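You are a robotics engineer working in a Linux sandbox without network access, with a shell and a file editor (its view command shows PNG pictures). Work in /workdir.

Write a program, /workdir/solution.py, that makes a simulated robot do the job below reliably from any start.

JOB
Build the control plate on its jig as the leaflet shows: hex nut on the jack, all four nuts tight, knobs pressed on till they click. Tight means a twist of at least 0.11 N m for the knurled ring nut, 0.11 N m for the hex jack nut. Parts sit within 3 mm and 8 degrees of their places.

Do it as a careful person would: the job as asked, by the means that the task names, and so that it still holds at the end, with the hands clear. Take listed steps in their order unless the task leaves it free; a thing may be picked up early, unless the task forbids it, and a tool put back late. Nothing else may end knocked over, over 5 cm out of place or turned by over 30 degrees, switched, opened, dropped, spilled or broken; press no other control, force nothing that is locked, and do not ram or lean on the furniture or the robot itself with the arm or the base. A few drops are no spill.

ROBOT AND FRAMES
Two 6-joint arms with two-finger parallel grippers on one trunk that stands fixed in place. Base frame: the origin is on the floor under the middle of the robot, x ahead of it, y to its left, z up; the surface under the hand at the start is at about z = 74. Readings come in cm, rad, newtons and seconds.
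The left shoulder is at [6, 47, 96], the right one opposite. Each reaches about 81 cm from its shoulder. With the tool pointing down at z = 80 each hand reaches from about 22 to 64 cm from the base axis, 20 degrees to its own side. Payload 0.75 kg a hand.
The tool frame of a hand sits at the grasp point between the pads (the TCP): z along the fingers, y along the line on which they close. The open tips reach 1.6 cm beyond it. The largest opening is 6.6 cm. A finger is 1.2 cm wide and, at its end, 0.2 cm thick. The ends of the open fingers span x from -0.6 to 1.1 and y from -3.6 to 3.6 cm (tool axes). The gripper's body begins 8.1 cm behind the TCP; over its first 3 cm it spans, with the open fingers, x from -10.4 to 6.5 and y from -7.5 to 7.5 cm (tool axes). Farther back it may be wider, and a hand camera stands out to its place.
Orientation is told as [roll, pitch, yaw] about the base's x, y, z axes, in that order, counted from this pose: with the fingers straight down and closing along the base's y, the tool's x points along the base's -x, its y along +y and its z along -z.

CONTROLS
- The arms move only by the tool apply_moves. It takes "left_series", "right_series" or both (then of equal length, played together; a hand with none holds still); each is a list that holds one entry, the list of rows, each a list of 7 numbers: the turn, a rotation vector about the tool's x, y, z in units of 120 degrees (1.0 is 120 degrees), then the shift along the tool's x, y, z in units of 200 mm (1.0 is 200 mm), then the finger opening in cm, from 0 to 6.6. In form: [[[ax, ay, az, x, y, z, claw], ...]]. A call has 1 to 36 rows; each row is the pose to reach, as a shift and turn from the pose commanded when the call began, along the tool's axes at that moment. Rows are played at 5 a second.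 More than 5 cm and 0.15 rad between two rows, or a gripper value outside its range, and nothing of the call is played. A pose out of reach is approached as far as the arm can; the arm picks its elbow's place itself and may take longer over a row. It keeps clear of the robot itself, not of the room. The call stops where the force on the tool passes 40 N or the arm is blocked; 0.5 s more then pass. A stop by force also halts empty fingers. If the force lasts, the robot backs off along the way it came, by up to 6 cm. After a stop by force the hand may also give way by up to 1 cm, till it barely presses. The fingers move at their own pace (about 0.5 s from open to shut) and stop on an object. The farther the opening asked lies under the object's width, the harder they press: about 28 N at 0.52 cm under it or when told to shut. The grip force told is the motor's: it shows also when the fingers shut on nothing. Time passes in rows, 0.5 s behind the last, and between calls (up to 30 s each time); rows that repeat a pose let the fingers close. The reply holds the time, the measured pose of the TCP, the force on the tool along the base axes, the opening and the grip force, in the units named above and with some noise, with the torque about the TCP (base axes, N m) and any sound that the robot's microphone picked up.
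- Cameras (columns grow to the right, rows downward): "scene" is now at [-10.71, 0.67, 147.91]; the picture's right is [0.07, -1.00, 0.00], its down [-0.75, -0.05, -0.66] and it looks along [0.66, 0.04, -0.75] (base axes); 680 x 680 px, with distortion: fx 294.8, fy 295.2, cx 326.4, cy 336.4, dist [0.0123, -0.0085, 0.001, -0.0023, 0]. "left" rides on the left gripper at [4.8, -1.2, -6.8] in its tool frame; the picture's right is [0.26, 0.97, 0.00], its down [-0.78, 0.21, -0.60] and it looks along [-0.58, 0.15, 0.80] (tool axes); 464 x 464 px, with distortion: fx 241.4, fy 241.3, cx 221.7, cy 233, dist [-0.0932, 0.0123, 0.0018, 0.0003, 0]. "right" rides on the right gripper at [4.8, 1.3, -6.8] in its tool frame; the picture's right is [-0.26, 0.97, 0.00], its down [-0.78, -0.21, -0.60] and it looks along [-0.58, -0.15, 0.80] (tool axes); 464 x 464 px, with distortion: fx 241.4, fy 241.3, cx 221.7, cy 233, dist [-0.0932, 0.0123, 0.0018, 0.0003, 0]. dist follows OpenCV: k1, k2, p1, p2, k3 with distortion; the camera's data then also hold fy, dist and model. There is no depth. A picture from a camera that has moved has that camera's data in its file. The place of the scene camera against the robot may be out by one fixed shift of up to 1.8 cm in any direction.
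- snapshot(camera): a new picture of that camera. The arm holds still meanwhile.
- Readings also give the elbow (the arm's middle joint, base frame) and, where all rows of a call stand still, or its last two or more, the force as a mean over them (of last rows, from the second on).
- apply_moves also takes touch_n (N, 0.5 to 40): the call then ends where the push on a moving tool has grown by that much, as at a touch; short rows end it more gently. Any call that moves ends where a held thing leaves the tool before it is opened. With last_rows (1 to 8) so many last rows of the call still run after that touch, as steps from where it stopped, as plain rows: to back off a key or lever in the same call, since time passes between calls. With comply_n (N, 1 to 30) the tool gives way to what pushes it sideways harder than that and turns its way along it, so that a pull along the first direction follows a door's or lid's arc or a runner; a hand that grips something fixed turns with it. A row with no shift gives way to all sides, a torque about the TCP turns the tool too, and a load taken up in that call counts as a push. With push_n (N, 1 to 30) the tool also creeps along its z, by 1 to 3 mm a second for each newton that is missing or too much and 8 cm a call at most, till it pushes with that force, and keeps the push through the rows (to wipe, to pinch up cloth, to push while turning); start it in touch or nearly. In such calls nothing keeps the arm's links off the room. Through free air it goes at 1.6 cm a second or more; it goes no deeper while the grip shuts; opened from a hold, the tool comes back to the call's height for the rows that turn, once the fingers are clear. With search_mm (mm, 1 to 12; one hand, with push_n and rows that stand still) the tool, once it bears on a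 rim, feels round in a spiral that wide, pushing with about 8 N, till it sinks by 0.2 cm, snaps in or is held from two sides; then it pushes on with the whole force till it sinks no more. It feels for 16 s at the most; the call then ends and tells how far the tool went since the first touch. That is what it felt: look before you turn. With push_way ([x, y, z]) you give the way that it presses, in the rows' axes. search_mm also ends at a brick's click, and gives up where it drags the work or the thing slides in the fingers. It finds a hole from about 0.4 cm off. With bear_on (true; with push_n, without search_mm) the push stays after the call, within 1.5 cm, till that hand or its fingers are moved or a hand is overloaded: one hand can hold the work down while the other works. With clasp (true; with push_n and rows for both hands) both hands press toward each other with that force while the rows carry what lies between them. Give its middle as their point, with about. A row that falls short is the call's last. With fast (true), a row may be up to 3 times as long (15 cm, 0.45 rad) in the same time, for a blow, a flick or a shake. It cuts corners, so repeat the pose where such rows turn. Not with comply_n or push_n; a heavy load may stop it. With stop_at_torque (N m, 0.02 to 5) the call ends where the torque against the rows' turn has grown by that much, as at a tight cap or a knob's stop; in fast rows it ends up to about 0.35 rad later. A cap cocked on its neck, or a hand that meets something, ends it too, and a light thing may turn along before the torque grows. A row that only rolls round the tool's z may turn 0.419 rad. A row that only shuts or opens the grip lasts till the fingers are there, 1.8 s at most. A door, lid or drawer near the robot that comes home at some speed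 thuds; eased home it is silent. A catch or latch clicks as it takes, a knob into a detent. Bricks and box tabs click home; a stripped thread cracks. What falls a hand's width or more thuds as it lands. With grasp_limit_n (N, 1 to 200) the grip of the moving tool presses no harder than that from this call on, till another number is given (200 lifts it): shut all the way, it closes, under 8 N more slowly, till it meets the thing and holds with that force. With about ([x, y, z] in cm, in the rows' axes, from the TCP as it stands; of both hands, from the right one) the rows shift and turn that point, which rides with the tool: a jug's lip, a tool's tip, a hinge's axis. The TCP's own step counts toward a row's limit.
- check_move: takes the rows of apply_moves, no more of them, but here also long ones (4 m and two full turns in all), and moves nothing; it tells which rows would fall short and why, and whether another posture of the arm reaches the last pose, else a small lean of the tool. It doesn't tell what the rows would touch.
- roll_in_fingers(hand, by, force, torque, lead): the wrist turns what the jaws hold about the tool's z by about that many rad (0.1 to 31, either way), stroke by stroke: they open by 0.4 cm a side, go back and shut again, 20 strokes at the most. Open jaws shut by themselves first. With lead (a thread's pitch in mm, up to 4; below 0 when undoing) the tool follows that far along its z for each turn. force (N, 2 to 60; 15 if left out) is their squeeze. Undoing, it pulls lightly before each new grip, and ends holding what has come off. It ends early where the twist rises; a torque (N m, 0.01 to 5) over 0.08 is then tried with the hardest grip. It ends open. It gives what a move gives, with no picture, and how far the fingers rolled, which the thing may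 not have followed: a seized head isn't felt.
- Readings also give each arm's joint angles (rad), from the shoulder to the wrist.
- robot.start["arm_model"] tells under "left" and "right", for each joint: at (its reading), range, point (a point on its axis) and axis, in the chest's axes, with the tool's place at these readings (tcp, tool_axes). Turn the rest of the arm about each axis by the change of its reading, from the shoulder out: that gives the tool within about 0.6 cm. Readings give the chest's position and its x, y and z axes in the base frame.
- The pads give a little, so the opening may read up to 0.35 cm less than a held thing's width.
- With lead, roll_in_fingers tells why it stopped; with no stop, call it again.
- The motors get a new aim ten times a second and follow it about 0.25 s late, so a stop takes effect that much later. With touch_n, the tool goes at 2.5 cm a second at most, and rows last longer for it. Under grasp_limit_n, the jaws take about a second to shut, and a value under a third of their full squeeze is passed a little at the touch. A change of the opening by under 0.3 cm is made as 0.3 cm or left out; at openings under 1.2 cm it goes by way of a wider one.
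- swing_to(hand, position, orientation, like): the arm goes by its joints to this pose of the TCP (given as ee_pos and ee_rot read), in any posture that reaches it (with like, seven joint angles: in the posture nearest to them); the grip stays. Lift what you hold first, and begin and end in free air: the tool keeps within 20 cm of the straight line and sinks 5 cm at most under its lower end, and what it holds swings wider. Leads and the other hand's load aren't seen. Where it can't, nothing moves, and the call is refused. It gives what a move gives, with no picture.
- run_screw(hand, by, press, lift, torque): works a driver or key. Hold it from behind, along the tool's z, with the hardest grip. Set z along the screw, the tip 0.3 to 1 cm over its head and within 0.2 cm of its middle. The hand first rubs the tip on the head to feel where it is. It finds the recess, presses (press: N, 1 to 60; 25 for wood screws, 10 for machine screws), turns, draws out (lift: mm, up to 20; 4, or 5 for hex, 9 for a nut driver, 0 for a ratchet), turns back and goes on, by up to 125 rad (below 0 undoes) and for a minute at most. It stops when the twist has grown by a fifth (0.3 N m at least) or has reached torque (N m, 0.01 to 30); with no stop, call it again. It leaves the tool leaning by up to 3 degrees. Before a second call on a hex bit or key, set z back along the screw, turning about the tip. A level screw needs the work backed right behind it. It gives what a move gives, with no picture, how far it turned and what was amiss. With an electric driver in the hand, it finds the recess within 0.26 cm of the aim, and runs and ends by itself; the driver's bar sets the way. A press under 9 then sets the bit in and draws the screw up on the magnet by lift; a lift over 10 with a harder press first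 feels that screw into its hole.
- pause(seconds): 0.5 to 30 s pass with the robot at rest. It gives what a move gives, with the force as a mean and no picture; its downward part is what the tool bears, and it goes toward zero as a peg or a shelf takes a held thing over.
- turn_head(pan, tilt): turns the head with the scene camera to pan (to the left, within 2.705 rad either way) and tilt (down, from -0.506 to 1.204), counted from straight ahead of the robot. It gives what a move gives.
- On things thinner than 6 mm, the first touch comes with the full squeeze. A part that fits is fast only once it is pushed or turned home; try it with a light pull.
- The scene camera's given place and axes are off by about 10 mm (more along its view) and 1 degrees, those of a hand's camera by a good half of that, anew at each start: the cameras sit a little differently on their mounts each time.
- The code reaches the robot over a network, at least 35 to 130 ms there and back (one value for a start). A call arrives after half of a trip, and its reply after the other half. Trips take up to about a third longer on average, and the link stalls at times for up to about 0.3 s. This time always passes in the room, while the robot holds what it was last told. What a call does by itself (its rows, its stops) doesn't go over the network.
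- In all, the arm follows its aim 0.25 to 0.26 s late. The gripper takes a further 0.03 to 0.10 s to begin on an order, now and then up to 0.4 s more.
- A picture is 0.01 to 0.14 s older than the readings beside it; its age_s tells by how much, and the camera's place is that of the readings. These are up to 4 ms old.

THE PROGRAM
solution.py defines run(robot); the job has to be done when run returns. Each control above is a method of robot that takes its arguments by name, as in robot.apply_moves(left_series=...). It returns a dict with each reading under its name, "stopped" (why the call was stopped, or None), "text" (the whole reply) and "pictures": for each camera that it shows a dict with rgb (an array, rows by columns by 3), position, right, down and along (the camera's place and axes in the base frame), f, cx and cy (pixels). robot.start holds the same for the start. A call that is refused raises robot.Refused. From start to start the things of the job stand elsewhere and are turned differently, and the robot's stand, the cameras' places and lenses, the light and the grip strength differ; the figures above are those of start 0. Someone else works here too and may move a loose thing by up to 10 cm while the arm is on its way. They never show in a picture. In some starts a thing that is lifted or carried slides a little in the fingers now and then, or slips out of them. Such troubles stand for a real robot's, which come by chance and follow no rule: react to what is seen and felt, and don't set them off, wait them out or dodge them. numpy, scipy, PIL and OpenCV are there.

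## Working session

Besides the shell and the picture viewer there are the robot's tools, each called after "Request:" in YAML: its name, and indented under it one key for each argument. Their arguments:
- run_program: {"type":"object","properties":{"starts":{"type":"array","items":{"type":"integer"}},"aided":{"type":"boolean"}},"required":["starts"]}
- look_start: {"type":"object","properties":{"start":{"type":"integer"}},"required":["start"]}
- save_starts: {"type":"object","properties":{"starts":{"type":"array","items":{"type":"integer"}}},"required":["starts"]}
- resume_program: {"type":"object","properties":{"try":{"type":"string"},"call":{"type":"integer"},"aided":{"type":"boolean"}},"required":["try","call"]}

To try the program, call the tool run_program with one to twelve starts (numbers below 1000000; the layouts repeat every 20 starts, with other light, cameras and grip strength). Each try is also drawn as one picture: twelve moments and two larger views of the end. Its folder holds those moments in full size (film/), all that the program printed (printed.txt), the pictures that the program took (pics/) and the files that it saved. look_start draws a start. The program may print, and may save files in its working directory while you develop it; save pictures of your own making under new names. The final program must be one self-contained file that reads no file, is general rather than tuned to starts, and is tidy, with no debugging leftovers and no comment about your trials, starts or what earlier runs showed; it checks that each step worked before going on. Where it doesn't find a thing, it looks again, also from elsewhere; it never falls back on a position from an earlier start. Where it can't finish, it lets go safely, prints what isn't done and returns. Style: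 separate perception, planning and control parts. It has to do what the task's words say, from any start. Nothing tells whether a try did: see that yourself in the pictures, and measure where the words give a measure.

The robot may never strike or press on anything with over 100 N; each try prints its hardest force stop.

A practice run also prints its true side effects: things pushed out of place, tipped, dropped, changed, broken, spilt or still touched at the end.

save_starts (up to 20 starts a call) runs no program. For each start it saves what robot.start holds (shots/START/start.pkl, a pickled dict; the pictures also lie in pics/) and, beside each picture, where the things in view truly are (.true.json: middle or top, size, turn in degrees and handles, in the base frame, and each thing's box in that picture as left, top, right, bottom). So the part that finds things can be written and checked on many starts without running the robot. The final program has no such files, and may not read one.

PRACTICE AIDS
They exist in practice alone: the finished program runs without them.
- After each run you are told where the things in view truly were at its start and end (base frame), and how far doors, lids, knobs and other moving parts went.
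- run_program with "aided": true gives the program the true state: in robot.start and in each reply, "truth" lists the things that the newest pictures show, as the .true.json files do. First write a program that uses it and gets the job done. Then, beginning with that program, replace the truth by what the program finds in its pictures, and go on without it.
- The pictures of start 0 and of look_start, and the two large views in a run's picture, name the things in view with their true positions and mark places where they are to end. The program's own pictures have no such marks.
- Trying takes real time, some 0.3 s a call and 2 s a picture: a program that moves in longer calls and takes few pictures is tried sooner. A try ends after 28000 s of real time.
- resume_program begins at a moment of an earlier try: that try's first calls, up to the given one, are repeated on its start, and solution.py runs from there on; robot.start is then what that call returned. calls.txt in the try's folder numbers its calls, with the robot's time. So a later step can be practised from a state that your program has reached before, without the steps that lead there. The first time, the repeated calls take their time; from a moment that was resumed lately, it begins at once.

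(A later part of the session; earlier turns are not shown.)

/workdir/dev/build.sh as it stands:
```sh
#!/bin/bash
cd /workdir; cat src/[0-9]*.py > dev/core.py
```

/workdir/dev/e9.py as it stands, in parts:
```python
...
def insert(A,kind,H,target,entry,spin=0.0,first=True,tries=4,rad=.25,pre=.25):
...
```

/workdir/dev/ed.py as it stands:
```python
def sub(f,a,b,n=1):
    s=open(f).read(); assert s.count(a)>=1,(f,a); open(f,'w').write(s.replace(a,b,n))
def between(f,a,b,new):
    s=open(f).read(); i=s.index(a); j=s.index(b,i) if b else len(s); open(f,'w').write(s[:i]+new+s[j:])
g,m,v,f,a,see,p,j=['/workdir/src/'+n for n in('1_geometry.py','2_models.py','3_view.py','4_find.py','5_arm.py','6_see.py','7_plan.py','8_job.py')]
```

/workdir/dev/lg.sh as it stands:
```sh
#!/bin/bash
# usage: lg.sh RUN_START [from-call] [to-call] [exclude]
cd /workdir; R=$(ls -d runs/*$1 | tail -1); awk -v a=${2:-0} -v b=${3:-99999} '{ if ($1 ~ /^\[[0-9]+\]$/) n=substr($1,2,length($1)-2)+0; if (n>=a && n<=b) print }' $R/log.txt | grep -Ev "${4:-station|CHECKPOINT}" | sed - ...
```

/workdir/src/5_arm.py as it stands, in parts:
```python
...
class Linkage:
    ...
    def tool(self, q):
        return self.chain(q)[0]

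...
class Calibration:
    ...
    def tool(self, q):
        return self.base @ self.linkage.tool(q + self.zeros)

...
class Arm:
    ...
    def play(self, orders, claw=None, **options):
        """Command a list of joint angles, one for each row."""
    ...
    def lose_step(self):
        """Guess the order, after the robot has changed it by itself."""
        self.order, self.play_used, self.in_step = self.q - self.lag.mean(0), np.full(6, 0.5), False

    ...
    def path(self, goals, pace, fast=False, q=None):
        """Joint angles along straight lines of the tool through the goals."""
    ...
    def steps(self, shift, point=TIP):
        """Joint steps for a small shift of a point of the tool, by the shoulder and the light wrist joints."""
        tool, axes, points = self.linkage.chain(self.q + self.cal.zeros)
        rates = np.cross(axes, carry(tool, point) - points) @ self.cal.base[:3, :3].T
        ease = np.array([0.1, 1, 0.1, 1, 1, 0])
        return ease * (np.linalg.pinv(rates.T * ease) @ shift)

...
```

Request:
resume_program:
  try: "035_start144"
  call: 323

```text
start 144: the program ran to its end; ended at 668 s after 95 calls; force stops 0; side effects: none; picture: runs/036_start144/film.png
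truly, at the start (base frame, cm): control pot middle [37.5, -11.0, 75.6], turned 40.0 degrees; control pot middle [64.1, 12.7, 75.6], turned -87.0 degrees; control pot middle [50.7, 7.6, 75.6], turned -147.0 degrees; jack socket middle [45.9, 6.2, 75.5], turned 2.0 degrees; bare control plate middle [62.0, -10.0, 75.8], turned -90.0 degrees; brass washer middle [47.4, -25.9, 75.7], turned 90.0 degrees; brass washer middle [51.8, -25.9, 75.7], turned 90.0 degrees; brass washer middle [56.2, -25.9, 75.7], turned 90.0 degrees; brass washer middle [60.6, -25.9, 75.7], turned 90.0 degrees; knurled ring nut middle [47.4, -31.5, 75.8], turned 90.0 degrees; knurled ring nut middle [51.8, -31.5, 75.8], turned 90.0 degrees; knurled ring nut middle [56.2, -31.5, 75.8], turned 90.0 degrees; hex jack nut middle [60.6, -31.5, 75.8], turned 90.0 degrees; cream dome knob middle [55.6, 10.5, 74.9], turned 35.0 degrees; cream dome knob middle [52.7, 20.4, 74.9], turned -172.0 degrees; cream dome knob middle [63.5, 8.9, 74.9], turned -92.0 degrees
truly, at the end (base frame, cm): control pot middle [49.3, -3.7, 77.4], turned -90.0 degrees; control pot middle [49.3, -12.1, 77.4], turned -89.0 degrees; control pot middle [49.3, -7.9, 77.4], turned -91.0 degrees; jack socket middle [50.0, -16.3, 76.3], turned -90.0 degrees; bare control plate middle [50.0, -10.0, 77.2], turned 90.0 degrees; brass washer middle [47.4, -25.9, 75.7], turned 90.0 degrees; brass washer middle [51.8, -25.9, 75.7], turned 90.0 degrees; knurled ring nut middle [47.4, -31.5, 75.8], turned 90.0 degrees; knurled ring nut middle [51.8, -31.5, 75.8], turned 90.0 degrees; knurled ring nut middle [56.2, -31.5, 75.8], turned 90.0 degrees; cream dome knob middle [55.6, 10.5, 74.9], turned 35.0 degrees; cream dome knob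 middle [52.7, 20.4, 74.9], turned -172.0 degrees; cream dome knob middle [63.5, 8.9, 74.9], turned -92.0 degrees; red pickup middle [38.5, 27.5, 75.0], turned -87.0 degrees; white box left front ear middle [38.9, 44.6, 74.1], turned to -0.0 degrees (shut 90.0, open 0.0); control plate leaflet middle [79.5, -15.7, 87.3], turned -89.0 degrees
truly, parts that move: white box left front ear turns from 90 (shut) to 0 (open) degrees: -0 at the start, -0 to -0 on the way, -0 at the end
```

```bash
cd /workdir; W=170 bash dev/lg.sh 036_start144 0 9999 'station|CHECKPOINT|] plate [0-9]'
```

```text
[323] TASK fetch plate 0 t 0 cpu 1 real 293
[325] sight pot -2.100 seated 0.962 6.557 0.745 [-0.025 -2.088 1.832] 0.544 0.694
[325] sight jack -6.300 seated 0.807 4.800 0.650 [-0.011 -6.33 0.822] 0.337 -0.006
[327] sight pot 6.300 seated 0.946 6.464 0.713 [-0.028 6.339 1.826] 0.272 0.154
[327] sight pot 2.100 seated 0.972 7.169 0.742 [-0.016 2.147 1.785] 1.034 -0.738
[327] sight pot -2.100 seated 0.974 9.757 0.746 [-0.017 -2.088 1.775] 0.366 0.770
[327] sight jack -6.300 seated 0.941 5.629 0.734 [-0.025 -6.355 0.79 ] 0.613 1.447
[327] plan plate inf left [-5.154 -2.638 0.45 ] 11.421 False True [0. 0. 3.4]
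[329] found [-5.174 -2.638 0. ] [('plate', [-5.2, -2.6, 0.5], 3, 12, 0.91)]
[329] plan plate inf left [-5.167 -2.65 0.476] 11.669 False True [0. 0. 3.4]
[338] glide 6 [0.035 -0.077 -0.006]
[339] dragged [-3.218 0. 0. ] [-7.208 -2.095 0.277] [12.1 6.6 6.8]
[344] found [-8.406 -2.649 0. ] [('plate', [-6.0, -2.4, 0.0], 1, 0, 0.87)]
[344] TASK fetch plate 0 t 545.100 cpu 5 real 319
[346] sight pot -2.100 seated 0.946 6.466 0.720 [-0.007 -2.069 1.838] 1.018 0.409
[346] sight jack -6.300 seated 0.844 4.789 0.647 [-0.007 -6.317 0.832] 0.492 0.212
[348] sight pot 6.300 seated 0.954 6.397 0.721 [-0.022 6.334 1.829] 0.205 0.238
[348] sight pot 2.100 seated 0.975 7.177 0.746 [-0.023 2.127 1.804] 0.604 -0.694
[348] sight pot -2.100 seated 0.977 10.213 0.745 [-0.025 -2.104 1.789] 0.143 0.649
[348] sight jack -6.300 seated 0.858 2.752 0.698 [-0.027 -6.335 0.779] 0.231 1.941
[348] plan plate inf left [-6.045 -2.401 0.016] 0.211 False True [0. 0. 3.4]
[350] found [-6.045 -2.401 0. ] [('plate', [-6.1, -2.4, 0.0], 1, 0, 0.91)]
[350] plan plate inf left [-6.059 -2.398 0.019] 0.473 False True [0. 0. 3.4]
[355] glide 2 [0.011 -0.038 -0.044]
[356] dragged [-2.276 2.276 0. ] [-7.411 0.128 0.28 ] [-2.1 -5.5 5.9]
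[361] found [-8.335 -0.122 0. ] [('plate', [-6.3, -1.9, 0.0], 1, 0, 0.89)]
[361] TASK fetch plate 0 t 575.500 cpu 9 real 343
[363] sight pot -2.100 seated 0.945 6.487 0.734 [-0.014 -2.075 1.822] 0.781 0.684
[363] sight jack -6.300 seated 0.830 4.753 0.668 [-0.025 -6.318 0.831] 0.627 0.435
[365] sight pot 6.300 seated 0.945 6.273 0.717 [-0.011 6.329 1.828] 0.460 0.203
[365] sight pot 2.100 seated 0.972 6.908 0.738 [-0.004 2.117 1.792] 0.866 -0.951
[365] sight pot -2.100 seated 0.973 9.557 0.722 [-0.011 -2.106 1.778] 0.314 0.710
[365] sight jack -6.300 seated 0.838 4.312 0.756 [-0.033 -6.35 0.78 ] 0.050 0.903
[365] plan plate inf left [-6.281 -1.93 0.014] 0.259 False True [0. 0. 3.4]
[367] found [-6.28 -1.93 0. ] [('plate', [-6.3, -2.0, 0.0], 1, 1, 0.92)]
[367] plan plate inf left [-6.297 -1.95 0.024] 0.621 False True [0. 0. 3.4]
[372] glide 2 [-0.005 0.019 -0.045]
[373] dragged [-1.609 2.787 0. ] [-7.535 0.744 0.271] [-8. -10.1 5.3]
[378] found [-7.907 0.837 0. ] [('plate', [-6.6, -1.0, 0.0], 1, 0, 0.91)]
[378] TASK fetch plate 0 t 605.100 cpu 13 real 367
[380] sight pot -2.100 seated 0.950 6.506 0.717 [-0.035 -2.074 1.826] 1.037 0.797
[380] sight jack -6.300 seated 0.871 4.780 0.630 [-0.006 -6.319 0.804] 0.548 -0.073
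[382] sight pot 6.300 seated 0.960 6.376 0.697 [-0.032 6.337 1.84 ] 0.271 0.297
[382] sight pot 2.100 seated 0.980 7.121 0.743 [-0.026 2.125 1.81 ] 0.651 -0.859
[382] sight pot -2.100 seated 0.973 9.719 0.748 [-0.026 -2.111 1.808] 0.282 0.650
[382] sight jack -6.300 seated 0.881 4.388 0.741 [-0.033 -6.367 0.798] 0.371 1.193
[382] plan plate 1.192 right [-6.641 -1.017 0.028] 16.070 True True [0. 0. 3.4]
[384] found [-6.642 -1.017 0. ] [('plate', [-6.7, -1.0, 0.0], 1, 1, 0.92)]
[384] plan plate 1.085 right [-6.651 -0.994 0.025] 8.944 True True [0. 0. 3.4]
[386] seen plate 0.860 [-0.008 -0.031 0.007 -0. -0. -0.001]
[393] glide 6 [0.035 -0.094 -0.043]
[396] sink 3 0.326 [-0.067 -0.011 -0.279] [-0.1 -1.3 6.9]
[397] grip [0.035 -0.094 0. ] 3.480 29.700 [-6.757 0.938 0.168]
[398] held plate 0.901 0.901 [-0.064 0.02 0.002 -0.001 0.003 0.005]
[402] held plate 0.816 0.816 [-0. -0.002 -0. 0.003 0.001 0. ]
[409] glide 7 [0.031 -0.003 -0.062]
[414] sink 5 0 [0.05 0.037 0.077] [-5. -3. 1.7]
[418] sight plate 0 seated 1.000 41.047 0.902 [-0.043 0.009 3.164] 0.350 0.043
[418] sight pot 6.300 seated 0.913 0.593 0.859 [-0.033 6.302 1.808] 0.539 -0.229
[418] sight pot 2.100 seated 0.901 1.170 0.848 [-0.032 2.093 1.805] 0.769 -0.922
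[418] sight pot -2.100 seated 0.946 0.958 0.735 [-0.037 -2.119 1.789] 0.209 0.436
[418] TASK fetch washer 6.300 t 667.400 cpu 18 real 426
[418] ENOUGH
```

Request:
resume_program:
  try: "035_start147"
  call: 540

```text
start 147: the program ran to its end; ended at 984 s after 128 calls; force stops 0; side effects: none; picture: runs/037_start147/film.png
truly, at the start (base frame, cm): control pot middle [46.7, 29.7, 75.6], turned 108.0 degrees; control pot middle [25.2, 3.6, 75.6], turned -125.0 degrees; control pot middle [34.4, 19.5, 75.6], turned -157.0 degrees; jack socket middle [53.9, -6.4, 75.5], turned 50.0 degrees; bare control plate middle [52.0, 5.0, 75.8], turned -90.0 degrees; brass washer middle [37.1, -12.7, 74.6], turned 100.0 degrees; brass washer middle [41.8, -10.9, 75.7], turned 90.0 degrees; brass washer middle [46.3, -12.9, 74.6], turned 99.0 degrees; brass washer middle [50.8, -12.8, 74.6], turned 86.0 degrees; knurled ring nut middle [37.4, -16.5, 75.8], turned 90.0 degrees; knurled ring nut middle [41.8, -16.5, 75.8], turned 90.0 degrees; knurled ring nut middle [46.2, -16.5, 75.8], turned 90.0 degrees; hex jack nut middle [50.6, -16.5, 75.8], turned 90.0 degrees; cream dome knob middle [45.3, 20.6, 74.9], turned -91.0 degrees; cream dome knob middle [45.0, -3.4, 74.9], turned -111.0 degrees; cream dome knob middle [25.7, 31.1, 74.9], turned 62.0 degrees
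truly, at the end (base frame, cm): control pot middle [39.4, 2.9, 77.4], turned -89.0 degrees; control pot middle [39.3, 11.3, 77.4], turned -90.0 degrees; control pot middle [39.4, 7.1, 77.4], turned -92.0 degrees; jack socket middle [40.0, -1.3, 76.3], turned 90.0 degrees; bare control plate middle [40.0, 5.0, 77.1], turned -89.0 degrees; brass washer middle [40.0, 2.9, 77.3], turned 96.0 degrees; brass washer middle [43.7, -2.2, 74.6], turned 62.0 degrees; knurled ring nut middle [37.4, -16.5, 75.8], turned 90.0 degrees; knurled ring nut middle [40.0, 7.1, 77.6], turned 75.0 degrees; cream dome knob middle [45.3, 20.6, 74.9], turned -91.0 degrees; cream dome knob middle [45.1, -3.4, 74.9], turned -111.0 degrees; cream dome knob middle [25.7, 31.1, 74.9], turned 62.0 degrees; red pickup middle [28.5, 42.5, 75.0], turned -87.0 degrees; control plate leaflet middle [68.0, 6.8, 87.3], turned -94.0 degrees; blue pickup middle [36.5, 42.5, 75.0], turned -94.0 degrees; yellow plug middle [44.4, -30.1, 74.5], turned -90.0 degrees
Going on after a mishap: out of reach.
Going on after a mishap: out of reach.
Going on after a mishap: out of reach.
Going on after a mishap: out of reach.
Going on after a mishap: out of reach.
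Going on after a mishap: out of reach.
FAILED Trouble('the washer keeps going wrong')
```

Request:
resume_program:
  try: "035_start150"
  call: 449

```text
start 150: the program ran to its end; ended at 717 s after 79 calls; force stops 0; side effects: none; picture: runs/038_start150/film.png
truly, at the start (base frame, cm): control pot middle [32.8, -8.3, 75.6], turned 84.0 degrees; control pot middle [41.7, 28.1, 75.6], turned 20.0 degrees; control pot middle [31.3, 16.9, 75.6], turned -82.0 degrees; jack socket middle [37.6, 9.4, 75.5], turned -31.0 degrees; bare control plate middle [57.0, 10.0, 75.8], turned -90.0 degrees; brass washer middle [42.4, -6.0, 75.7], turned 91.0 degrees; brass washer middle [46.8, -5.9, 75.7], turned 90.0 degrees; brass washer middle [51.2, -5.9, 75.7], turned 90.0 degrees; brass washer middle [55.9, -7.4, 74.6], turned 92.0 degrees; knurled ring nut middle [42.4, -11.5, 75.8], turned 90.0 degrees; knurled ring nut middle [46.8, -11.5, 75.8], turned 90.0 degrees; knurled ring nut middle [51.2, -11.5, 75.8], turned 90.0 degrees; hex jack nut middle [55.6, -11.5, 75.8], turned 90.0 degrees; cream dome knob middle [51.0, 18.0, 74.9], turned -151.0 degrees; cream dome knob middle [51.0, 25.5, 74.9], turned -108.0 degrees; cream dome knob middle [54.3, 29.6, 74.9], turned -92.0 degrees
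truly, at the end (base frame, cm): control pot middle [44.3, 7.9, 77.4], turned -91.0 degrees; control pot middle [44.4, 12.1, 77.4], turned -89.0 degrees; control pot middle [44.4, 16.3, 77.4], turned -90.0 degrees; bare control plate middle [45.0, 10.0, 77.1], turned -90.0 degrees; brass washer middle [45.0, 16.3, 77.3], turned 144.0 degrees; brass washer middle [45.0, 12.1, 77.3], turned 87.0 degrees; knurled ring nut middle [45.0, 12.1, 78.1], turned 87.0 degrees; knurled ring nut middle [46.8, -11.5, 75.8], turned 90.0 degrees; knurled ring nut middle [51.2, -11.5, 75.8], turned 90.0 degrees; hex jack nut middle [55.6, -11.5, 75.8], turned 90.0 degrees; cream dome knob middle [51.0, 18.0, 74.9], turned -151.0 degrees; cream dome knob middle [51.0, 25.5, 74.9], turned -108.0 degrees; cream dome knob middle [54.3, 29.6, 74.9], turned -92.0 degrees; blue lead middle [38.5, -39.0, 74.2]; yellow lead middle [38.5, -27.5, 74.2]; blue pickup middle [41.5, 47.5, 75.0], turned -94.0 degrees
```

Request:
resume_program:
  try: "035_start155"
  call: 198

```text
start 155: the program ran to its end; ended at 389 s after 45 calls; force stops 0; side effects: none; picture: runs/039_start155/film.png
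truly, at the start (base frame, cm): control pot middle [32.2, 4.2, 75.6], turned -60.0 degrees; control pot middle [28.6, -13.4, 75.6], turned -144.0 degrees; control pot middle [34.3, -6.5, 75.6], turned 109.0 degrees; jack socket middle [34.2, 20.1, 75.5], turned 22.0 degrees; bare control plate middle [52.0, -10.0, 75.8], turned -90.0 degrees; brass washer middle [37.4, -25.9, 75.7], turned 90.0 degrees; brass washer middle [41.8, -25.9, 75.7], turned 90.0 degrees; brass washer middle [46.2, -25.9, 75.7], turned 90.0 degrees; brass washer middle [50.6, -25.9, 75.7], turned 90.0 degrees; knurled ring nut middle [37.4, -31.5, 75.8], turned 90.0 degrees; knurled ring nut middle [41.8, -31.5, 75.8], turned 90.0 degrees; knurled ring nut middle [46.2, -31.5, 75.8], turned 90.0 degrees; hex jack nut middle [50.6, -31.5, 75.8], turned 90.0 degrees; cream dome knob middle [31.4, -0.3, 74.9], turned -91.0 degrees; cream dome knob middle [39.6, 9.7, 74.9], turned -68.0 degrees; cream dome knob middle [25.0, 5.8, 74.9], turned -26.0 degrees
truly, at the end (base frame, cm): control pot middle [39.4, -7.9, 77.4], turned -90.0 degrees; control pot middle [39.4, -3.7, 77.4], turned -90.0 degrees; control pot middle [39.4, -12.1, 77.4], turned -89.0 degrees; jack socket middle [40.0, -16.3, 76.3], turned -90.0 degrees; bare control plate middle [52.0, -10.0, 75.8], turned -90.0 degrees; brass washer middle [37.4, -25.9, 75.7], turned 90.0 degrees; brass washer middle [41.8, -25.9, 75.7], turned 90.0 degrees; brass washer middle [46.2, -25.9, 75.7], turned 90.0 degrees; brass washer middle [50.6, -25.9, 75.7], turned 90.0 degrees; knurled ring nut middle [37.4, -31.5, 75.8], turned 90.0 degrees; knurled ring nut middle [41.8, -31.5, 75.8], turned 90.0 degrees; cream dome knob middle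 [31.4, -0.3, 74.9], turned -91.0 degrees; cream dome knob middle [39.6, 9.7, 74.9], turned -68.0 degrees; cream dome knob middle [25.0, 5.8, 74.9], turned -26.0 degrees; red pickup middle [28.5, 27.5, 75.0], turned -87.0 degrees; white box left front ear middle [28.9, 44.6, 74.1], turned to -0.0 degrees (shut 90.0, open 0.0)
truly, parts that move: white box left front ear turns from 90 (shut) to 0 (open) degrees: -0 at the start, -0 to -0 on the way, -0 at the end; white box inner wall turns from 90 (shut) to 0 (open) degrees: 0 at the start, 0 to 0 on the way, 0 at the end; white box wall top turns from 90 (shut) to 0 (open) degrees: -0 at the start, -0 to -0 on the way, -0 at the end; white box front wall turns from 90 (shut) to 0 (open) degrees: -0 at the start, -0 to -0 on the way, -0 at the end
```

```bash
cd /workdir; for r in 037_start147 038_start150 039_start155; do echo == $r; W=170 bash dev/lg.sh $r 0 9999 'station|CHECKPOINT|] plate [0-9]'; done
```

```text
== 037_start147
[542] found [0. -6.3 0. ] []
[544] found [0. -6.3 0. ] []
[547] found [0. -6.3 0. ] []
[547] odd washer [3.5 -7. 0.97] 0.806
[547] odd washer [5.6 -15.4 1.38] 0.385
[547] odd washer [10.7 -0.7 1.5] 0.271
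[554] fallen washer 0.986 0.667 [3.737 -7.204 0.636] 38.210
[554] TASK fetch washer -6.300 t 799.000 cpu 6 real 761
[554] plan washer inf left [3.69 -7.203 0.577] 38.210 False True [0. -6.3 3.55]
[561] fallen washer 0.990 0.699 [3.73 -7.209 0.6 ] 38.934
[561] plan washer inf left [3.683 -7.209 0.542] 38.934 False True [0. -6.3 3.55]
[570] glide 5 [-0.067 -0.01 0.035]
[570] TROUBLE out of reach
[572] TASK fetch washer -6.300 t 831.100 cpu 10 real 784
[572] plan washer inf left [3.683 -7.209 0.542] 38.934 False True [0. -6.3 3.55]
[579] fallen washer 0.995 0.686 [3.733 -7.221 0.594] 38.817
[579] plan washer inf left [3.686 -7.219 0.536] 38.817 False True [0. -6.3 3.55]
[587] glide 4 [0.079 0.028 0.109]
[587] TROUBLE out of reach
[589] TASK fetch washer -6.300 t 858.900 cpu 15 real 805
[589] plan washer inf left [3.686 -7.219 0.536] 38.817 False True [0. -6.3 3.55]
[596] fallen washer 0.989 0.713 [3.737 -7.21 0.615] 38.250
[596] plan washer inf left [3.691 -7.209 0.556] 38.250 False True [0. -6.3 3.55]
[607] glide 7 [0.007 0.038 0.067]
[607] TROUBLE out of reach
[609] TASK fetch washer -6.300 t 890.600 cpu 18 real 827
[609] plan washer inf left [3.691 -7.209 0.556] 38.250 False True [0. -6.3 3.55]
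[616] fallen washer 0.989 0.673 [3.734 -7.202 0.587] 38.092
[616] plan washer inf left [3.688 -7.202 0.528] 38.092 False True [0. -6.3 3.55]
[628] glide 8 [-0.015 -0.011 0.107]
[628] TROUBLE out of reach
[630] TASK fetch washer -6.300 t 923.900 cpu 23 real 850
[630] plan washer inf left [3.688 -7.202 0.528] 38.092 False True [0. -6.3 3.55]
[637] fallen washer 0.993 0.685 [3.726 -7.217 0.616] 38.518
[637] plan washer inf left [3.679 -7.216 0.557] 38.518 False True [0. -6.3 3.55]
[647] glide 6 [0.047 0.029 0.142]
[647] TROUBLE out of reach
[649] TASK fetch washer -6.300 t 954.300 cpu 27 real 871
[649] plan washer inf left [3.679 -7.216 0.557] 38.518 False True [0. -6.3 3.55]
[656] fallen washer 0.998 0.710 [3.743 -7.212 0.604] 38.935
[656] plan washer inf left [3.696 -7.21 0.545] 38.935 False True [0. -6.3 3.55]
[666] glide 6 [-0.026 0.014 -0.056]
[666] TROUBLE out of reach
[668] FAILED Traceback (most recent call last):
 File "/workdir/dev/main.py", line 51, in run
 job.build(); job.withdraw(); note('DONE'); print('DONE',core.CALLS[0],'calls',list(job.shortcomings())); opts.after(int(s),job)
 ~~~~~~~~~^^
 File "/workdir/dev/core.py", line 2432, in build
 raise Trouble(f"the {step.kind.name} keeps going wrong")
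core.Trouble: the washer keeps going wrong

== 038_start150
[451] found [0. 6.3 0. ] []
[453] found [0. 6.3 0. ] []
[456] found [0. 6.3 0. ] []
[456] odd washer [0.5 5.9 3.48] 0.289
[463] fallen washer 0.839 0.654 [0.606 5.877 4.052] 73.022
[463] TASK fetch washer 6.300 t 629.500 cpu 6 real 473
[463] plan washer 4.991 left [0.569 5.939 4.03 ] 29.247 False True [0. 6.3 3.65]
[470] fallen washer 0.804 0.614 [0.591 5.891 4.115] 72.857
[470] plan washer 4.328 left [0.555 5.953 4.092] 27.879 False True [0. 6.3 3.65]
[472] seen washer 0.712 [0.009 0.008 -0.006 0.007 0.005 0.001]
[475] glide 2 [0.006 0.012 0.081]
[476] grip [0.006 0.012 0.081] 1.650 33.000 [0.484 6.066 3.645]
[477] held washer 0.709 0.709 [-0.014 -0.001 -0.02 0. 0.002 -0. ]
[480] held washer 0.691 0.691 [-0.004 0.013 0. 0.008 -0.007 -0.005]
[482] held washer 0.766 0.766 [-0.001 0.003 -0.001 -0.005 0.003 0.003]
[487] glide 4 [-0.023 -0.062 0.025]
[492] sink 5 0.450 [-0.049 0.043 -0.084] [1.7 -1.4 6.8]
[496] put washer 0.800 [-9.927 -9.566 0.002]
[496] TASK fetch washer 6.300 t 678.300 cpu 10 real 524
[496] plan washer 0.146 left [-9.927 -9.566 0.002] 0.022 True True [0. 6.3 3.65]
[498] found [-9.927 -9.566 0. ] []
[498] plan washer 0.146 left [-9.927 -9.566 0.002] 0.022 True True [0. 6.3 3.65]
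[500] seen washer 0.623 [-0.003 0.008 0.003 -0. -0. -0.002]
[504] glide 3 [0.019 -0.044 0.018]
[507] sink 3 0.434 [-0.003 -0.006 -0.327] [-5. 5. 15.9]
[508] grip [0.019 -0.044 0.027] 1.650 33.200 [-9.578 -9.644 0.038]
[509] held washer 0.730 0.730 [0.269 0.006 0.04 0.001 -0.013 -0. ]
[512] held washer 0.707 0.707 [0.007 -0.004 0.005 0. -0.009 -0. ]
[516] glide 4 [-0.001 0.049 0.117]
[522] sink 6 0.502 [-0.178 0.017 -0.266] [2.7 -0.8 5.7]
[526] sight washer 6.300 askew 0.977 1.677 0.840 [-0.159 6.31 3.499] 1.071 0.063
[528] sight washer 6.300 seated 0.937 1.546 0.787 [-0.022 6.322 3.271] 0.734 -19.606
[528] INSPECTED washer 6.300 seated
[528] sight pot 6.300 seated 0.852 1.445 0.794 [0.024 6.332 1.795] 1.242 0.211
[528] TASK fasten ring nut 2.100 t 716.500 cpu 12 real 569
[528] ENOUGH
== 039_start155
[200] sight jack -6.300 askew 0.817 4.566 0.295 [0.018 -6.353 0.828] 1.017 -12.116
[202] sight jack -6.300 askew 0.883 4.430 0.316 [0.119 -6.312 0.861] 3.358 8.354
[209] fallen jack 0.991 0.624 [-0.518 -6.333 2.346] 54.477
[209] TASK fetch jack -6.300 t 329.500 cpu 8 real 212
[209] plan jack 2.956 right [0.744 -6.318 1.445] 29.490 False True [0. -6.3 0.78]
[216] fallen jack 0.983 0.654 [-0.521 -6.341 2.334] 54.724
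[216] plan jack 2.977 right [0.744 -6.333 1.439] 24.732 False True [0. -6.3 0.78]
[218] seen jack 0.727 [-0.04 0.005 0.054 -0.004 -0.004 0.001]
[222] glide 3 [-0.111 0.081 -0.049]
[223] grip [-0.111 0.081 -0.049] 0.670 33.100 [-1.469 -6.368 2.897]
[224] held jack 0.652 0.652 [-0.012 0.011 0.011 -0.002 -0.003 -0.006]
[227] held jack 0.743 0.743 [-0.037 -0.023 0.019 -0.004 0.013 -0.004]
[231] glide 4 [-0.019 -0.02 -0.094]
[239] sink 8 0.518 [-0.015 -0.042 -0.099] [5.5 2.7 13.9]
[243] sight jack -6.300 seated 1.000 2.486 0.783 [0.037 -6.328 0.853] 1.493 0.374
[243] sight pot 2.100 seated 0.983 9.590 0.771 [0.023 2.101 1.804] 0.420 -0.089
[243] sight pot -2.100 seated 0.866 6.321 0.759 [0.022 -2.1 1.826] 1.027 0.251
[243] TASK fetch plate 0 t 389.000 cpu 18 real 262
[243] ENOUGH
```

```bash
cd /workdir; cat > /tmp/e7.py <<'EOF'
import sys; sys.path.insert(0,'/workdir/dev')
from ed import *
between(a,'        route = [self.q] * 8 + self.path','        self.lose_step()\n\n    def circling','''        step = self.steps(shift)
        orders = [self.order + step * share for share in np.clip(np.arange(-8, 21) / 16, 0, 1.15)]
        self.play(orders, push_n=5, push_way=(-self.tool[2, :3]).tolist())
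''')
EOF
python3 /tmp/e7.py; bash dev/build.sh; grep -n "def wipe" -A7 src/5_arm.py
```

```text
351:    def wipe(self, shift):
352-        """Feel down to what lies under the tool, and bear on it lightly through a level shift."""
353-        step = self.steps(shift)
354-        orders = [self.order + step * share for share in np.clip(np.arange(-8, 21) / 16, 0, 1.15)]
355-        self.play(orders, push_n=5, push_way=(-self.tool[2, :3]).tolist())
356-        self.lose_step()
357-
358-    def circling(self, pivot, arc, pace, sway):
```

Request:
resume_program:
  try: "035_start147"
  call: 540

```text
start 147: the program ran to its end; ended at 995 s after 125 calls; force stops 0; side effects: none; picture: runs/040_start147/film.png
truly, at the start (base frame, cm): control pot middle [46.7, 29.7, 75.6], turned 108.0 degrees; control pot middle [25.2, 3.6, 75.6], turned -125.0 degrees; control pot middle [34.4, 19.5, 75.6], turned -157.0 degrees; jack socket middle [53.9, -6.4, 75.5], turned 50.0 degrees; bare control plate middle [52.0, 5.0, 75.8], turned -90.0 degrees; brass washer middle [37.1, -12.7, 74.6], turned 100.0 degrees; brass washer middle [41.8, -10.9, 75.7], turned 90.0 degrees; brass washer middle [46.3, -12.9, 74.6], turned 99.0 degrees; brass washer middle [50.8, -12.8, 74.6], turned 86.0 degrees; knurled ring nut middle [37.4, -16.5, 75.8], turned 90.0 degrees; knurled ring nut middle [41.8, -16.5, 75.8], turned 90.0 degrees; knurled ring nut middle [46.2, -16.5, 75.8], turned 90.0 degrees; hex jack nut middle [50.6, -16.5, 75.8], turned 90.0 degrees; cream dome knob middle [45.3, 20.6, 74.9], turned -91.0 degrees; cream dome knob middle [45.0, -3.4, 74.9], turned -111.0 degrees; cream dome knob middle [25.7, 31.1, 74.9], turned 62.0 degrees
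truly, at the end (base frame, cm): control pot middle [39.3, 2.9, 77.4], turned -89.0 degrees; control pot middle [39.3, 11.3, 77.4], turned -90.0 degrees; control pot middle [39.4, 7.1, 77.4], turned -92.0 degrees; jack socket middle [40.0, -1.3, 76.3], turned 90.0 degrees; bare control plate middle [40.0, 5.0, 77.1], turned -90.0 degrees; brass washer middle [40.0, 7.1, 77.3], turned 66.0 degrees; brass washer middle [40.0, 2.9, 77.3], turned 96.0 degrees; brass washer middle [39.9, -1.3, 77.3], turned 45.0 degrees; knurled ring nut middle [37.4, -16.5, 75.8], turned 90.0 degrees; knurled ring nut middle [40.0, 7.1, 77.6], turned 75.0 degrees; knurled ring nut middle [40.0, 2.9, 78.1], turned 88.0 degrees; hex jack nut middle [50.6, -16.5, 75.8], turned 90.0 degrees; cream dome knob middle [45.3, 20.6, 74.9], turned -91.0 degrees; cream dome knob middle [45.1, -3.5, 74.9], turned -112.0 degrees; cream dome knob middle [25.7, 31.1, 74.9], turned 62.0 degrees; yellow lead middle [33.5, -32.5, 74.2]
```

```bash
cd /workdir; W=170 bash dev/lg.sh 040_start147 0 9999 'station|CHECKPOINT|] plate [0-9]'
```

```text
[542] found [0. -6.3 0. ] []
[544] found [0. -6.3 0. ] [('washer', [3.9, -7.2, 0.8], 0, 0, 0.58)]
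[544] TASK fetch washer -6.300 t 783.000 cpu 2 real 4
[544] plan washer 1.066 right [3.889 -7.214 0.77 ] 3.000 True True [0. -6.3 3.55]
[546] found [3.889 -7.214 0. ] [('knob', [5.0, -8.4, -0.0], -4, 0, 0.66)]
[553] fallen washer 0.991 0.688 [3.739 -7.199 0.624] 37.810
[553] plan washer inf left [3.693 -7.199 0.565] 37.810 False True [0. -6.3 3.55]
[563] glide 6 [-0.031 -0.002 0.018]
[564] dragged [2.276 2.276 0. ] [6.534 -4.482 0.178] [-9.3 -11.3 6.1]
[571] found [6.015 -4.924 0. ] []
[573] found [6.015 -4.924 0. ] [('washer', [3.9, -7.1, 0.8], 0, 0, 0.62)]
[573] TASK fetch washer -6.300 t 837.100 cpu 9 real 43
[573] plan washer 1.173 right [3.935 -7.112 0.77 ] 3.000 True True [0. -6.3 3.55]
[577] found [3.935 -7.112 0. ] [('knob', [5.1, -8.5, -0.0], -7, 0, 0.66)]
[584] fallen washer 0.994 0.733 [3.788 -7.069 0.609] 37.132
[584] plan washer inf left [3.743 -7.069 0.549] 37.132 False True [0. -6.3 3.55]
[595] glide 7 [-0.034 -0.016 -0.015]
[596] dragged [2.276 2.276 0. ] [6.421 -4.323 0.166] [-4.1 -5.1 4.6]
[603] found [6.064 -4.793 0. ] [('washer', [4.0, -7.0, 0.8], 0, 0, 0.49)]
[603] TASK fetch washer -6.300 t 895.000 cpu 15 real 80
[603] plan washer 1.274 right [4.03 -6.964 0.77 ] 3.000 True True [0. -6.3 3.55]
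[607] found [4.03 -6.964 0. ] [('knob', [5.1, -8.5, -0.0], 6, 0, 0.67)]
[614] fallen washer 0.997 0.723 [3.872 -7.006 0.56 ] 34.313
[614] plan washer inf left [3.829 -7.006 0.498] 34.313 False True [0. -6.3 3.55]
[619] glide 2 [-0.02 0.042 0.01 ]
[620] dragged [2.276 2.276 0. ] [6.685 -4.21 0.299] [-9.8 -12.1 8.4]
[627] found [6.147 -4.731 0. ] [('washer', [6.2, -4.8, -0.0], 0, 0, 0.78)]
[627] TASK fetch washer -6.300 t 945.600 cpu 21 real 113
[627] plan washer 0.532 left [6.182 -4.824 -0. ] 8.998 True True [0. -6.3 3.55]
[629] found [6.182 -4.824 0. ] [('knob', [5.1, -8.4, -0.0], -1, 0, 0.78), ('washer', [6.2, -4.8, -0.0], 0, 0, 0.76)]
[636] fallen washer 1.000 0.757 [6.168 -4.815 0.074] 1.127
[636] plan washer 0.649 left [6.168 -4.816 -0.001] 9.480 True True [0. -6.3 3.55]
[638] seen washer 0.806 [-0.035 0.005 0.003 -0. -0. 0.012]
[647] glide 8 [0.069 -0.073 0.157]
[649] sink 2 0.373 [-0.067 0.052 -0.306] [-9.7 11.7 3.5]
[650] grip [0.069 -0.073 0.006] 1.650 26.900 [6.354 -5.037 0.103]
[651] held washer 0.798 0.798 [0.056 0.098 0.039 0.004 -0.003 0. ]
[654] held washer 0.803 0.803 [-0.001 -0.003 0.005 0.003 -0.001 -0. ]
[658] glide 4 [-0.034 0.037 -0.005]
[661] sink 3 0.088 [0.103 -0.082 0.037] [-6. 7.8 2. ]
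[665] sight washer -6.300 seated 0.965 1.654 0.841 [-0.117 -6.179 3.408] 0.718 0.024
[665] TASK fasten ring nut -2.100 t 995.300 cpu 27 real 164
[665] ENOUGH
```

```bash
cd /workdir && cat dev/opts.py && cat solution.py && cat dev/assemble.py && cat dev/head.txt && cat dev/main.py && wc -l src/*.py
```

```text
from harness import *
import main
FIRST=[]
def stop(s,task,step,job):
    FIRST.append(step)
    return time.time()-main.T0>15*60 or step.kind is not FIRST[0].kind
def before(s,job):
    if s==155: job.inspect(STAGES[1][0])
    if s in (147,150,132): job.retrieve(WASHER,np.array([0,job.next_task()[1].y,0.]))
def after(s,job): pass
import sys; sys.path.insert(0,'/workdir/dev')
from main import run
import re,glob,sys
head=open('/workdir/dev/head.txt').read()
body=''.join(open(f).read() for f in sorted(glob.glob('/workdir/src/[1-9]*.py')))
body=''.join(l for l in body.splitlines(True) if not re.match(r'\s*(note|SHOW|CHECK|TEXT)\(',l))
body=re.sub(r'\n{4,}','\n\n\n',body)
body=re.sub(r'\n+(# =====)',r'\n\n\n\1',body)
out=sys.argv[1] if len(sys.argv)>1 else '/workdir/final.py'
open(out,'w').write(head+body.rstrip()+'\n'); compile(open(out).read(),out,'exec'); print(len((head+body).splitlines()),'lines; long:',sum(len(l)>120 for l in body.splitlines()))
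"""Builds the control plate on its jig: pots, jack, plate, washers, nuts and knobs, in the leaflet's order.

Perception fits models of the station and the parts to the pictures of the hand cameras, and keeps each arm
calibrated against the jig. Planning chooses grasps, ways and strokes. Control moves the soft arms, feels for
touches, clicks and twist, and checks each step before the next. Lengths are in cm, angles in rad.
"""

from harness import *
import traceback,json,sys
cv2.setNumThreads(1)
def shown(view,parts,tag,crop=True):
    items=[(p.kind.shape,p.T,(0,255,0)) for p in parts]
    if crop and parts[0].kind is not PLATE: im=overlay(view,items,3,parts[0].middle,70 if parts[0].kind in RINGS else 90); im=cv2.resize(im,(420,420),interpolation=cv2.INTER_AREA)
    else: im=overlay(view,items,1)
    cv2.putText(im,f'{core.CALLS[0]} {tag}',(4,30),0,.55,(0,255,255),2); cv2.imwrite(f'o{core.CALLS[0]:04d}_{tag}.jpg',im,[1,88])
    B=JOB[0].bench
    d=dict(T=view.T,tool=view.tool,opening=view.opening,parts=[(p.kind.name,p.T) for p in parts],bodies=[(p.kind.name,p.T) for p in B.built.values()],loose=[(p.kind.name,p.T) for p in B.loose],focal=view.focal,centre=view.centre,lens=view.lens,png=cv2.imencode('.png',view.rgb)[1])
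    pickle.dump(d,open(f'v{core.CALLS[0]:04d}_{tag}.pkl','wb'))
KINDS={k.name:k for k in RINGS+TALL_PARTS+(PLATE,)}
ALL=[s for st in STAGES for s in st]
def kind_of(n): return KINDS[n]
def step_of(i): return ALL[i]
core.Kind.__reduce__=lambda s:(kind_of,(s.name,))
core.Step.__reduce__=lambda s:(step_of,(ALL.index(s),))
JOB=[None]; TR=[None]; STOP=[None]; T0=time.time()
class Enough(Exception): pass
def check(job,task,step):
    for a in job.hands.arms: a.reply={k:v for k,v in a.reply.items() if k!='pictures'}
    pickle.dump((core.CALLS[0],job),open(f'ck{core.CALLS[0]:04d}.pkl','wb')); note('TASK',task,step.kind.name,step.y,'t',TIME[0],'cpu',round(time.process_time()),'real',round(time.time()-T0))
    if STOP[0] and STOP[0](task,step): raise Enough()
TIME=[0]
_take=Arm.take
def take(s,reply):
    _take(s,reply); TIME[0]=reply.get('time_s')
    if TR[0] and hasattr(s,'order'):
        names=[];f=sys._getframe(1)
        while f and len(names)<4: names.append(f.f_code.co_name); f=f.f_back
        pickle.dump(dict(n=core.CALLS[0],side=s.side,who=names,q=s.q,order=s.order.copy(),tip=s.tip,force=s.force,moment=s.moment,opening=s.opening,used=s.play_used.copy(),lag=s.lag.copy(),t=TIME[0],stopped=reply.get('stopped')),TR[0]); TR[0].flush()
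Arm.take=take
def start(robot,path=None):
    robot=begin(robot); core.SHOWN[0]=shown; core.CHECKS[0]=check; TR[0]=open('trace.pkl','wb')
    if path:
        job=load(path); job.robot=job.hands.robot=robot
        if not hasattr(job,'troubles'): job.troubles=collections.Counter()
        for a in job.hands.arms: a.robot=robot
    else: job=Job(robot)
    JOB[0]=job
    return job
def run(robot):
    path=None; s=os.getcwd().split('start')[-1]
    if robot.start['time_s']>0: path=json.load(open('/workdir/dev/resume.json'))[s]
    job=start(robot,path)
    import opts
    STOP[0]=lambda task,step: opts.stop(int(s),task,step,job)
    try:
        if not path: job.set_up()
        opts.before(int(s),job)
        job.build(); job.withdraw(); note('DONE'); print('DONE',core.CALLS[0],'calls',list(job.shortcomings())); opts.after(int(s),job)
    except Enough: note('ENOUGH'); opts.after(int(s),job)
    except Exception as e:
        note('FAILED',traceback.format_exc()); print('FAILED',repr(e))
    19 src/0_dev.py
   186 src/1_geometry.py
   195 src/2_models.py
   167 src/3_view.py
   372 src/4_find.py
   387 src/5_arm.py
   155 src/6_see.py
   304 src/7_plan.py
   691 src/8_job.py
  2476 total
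```

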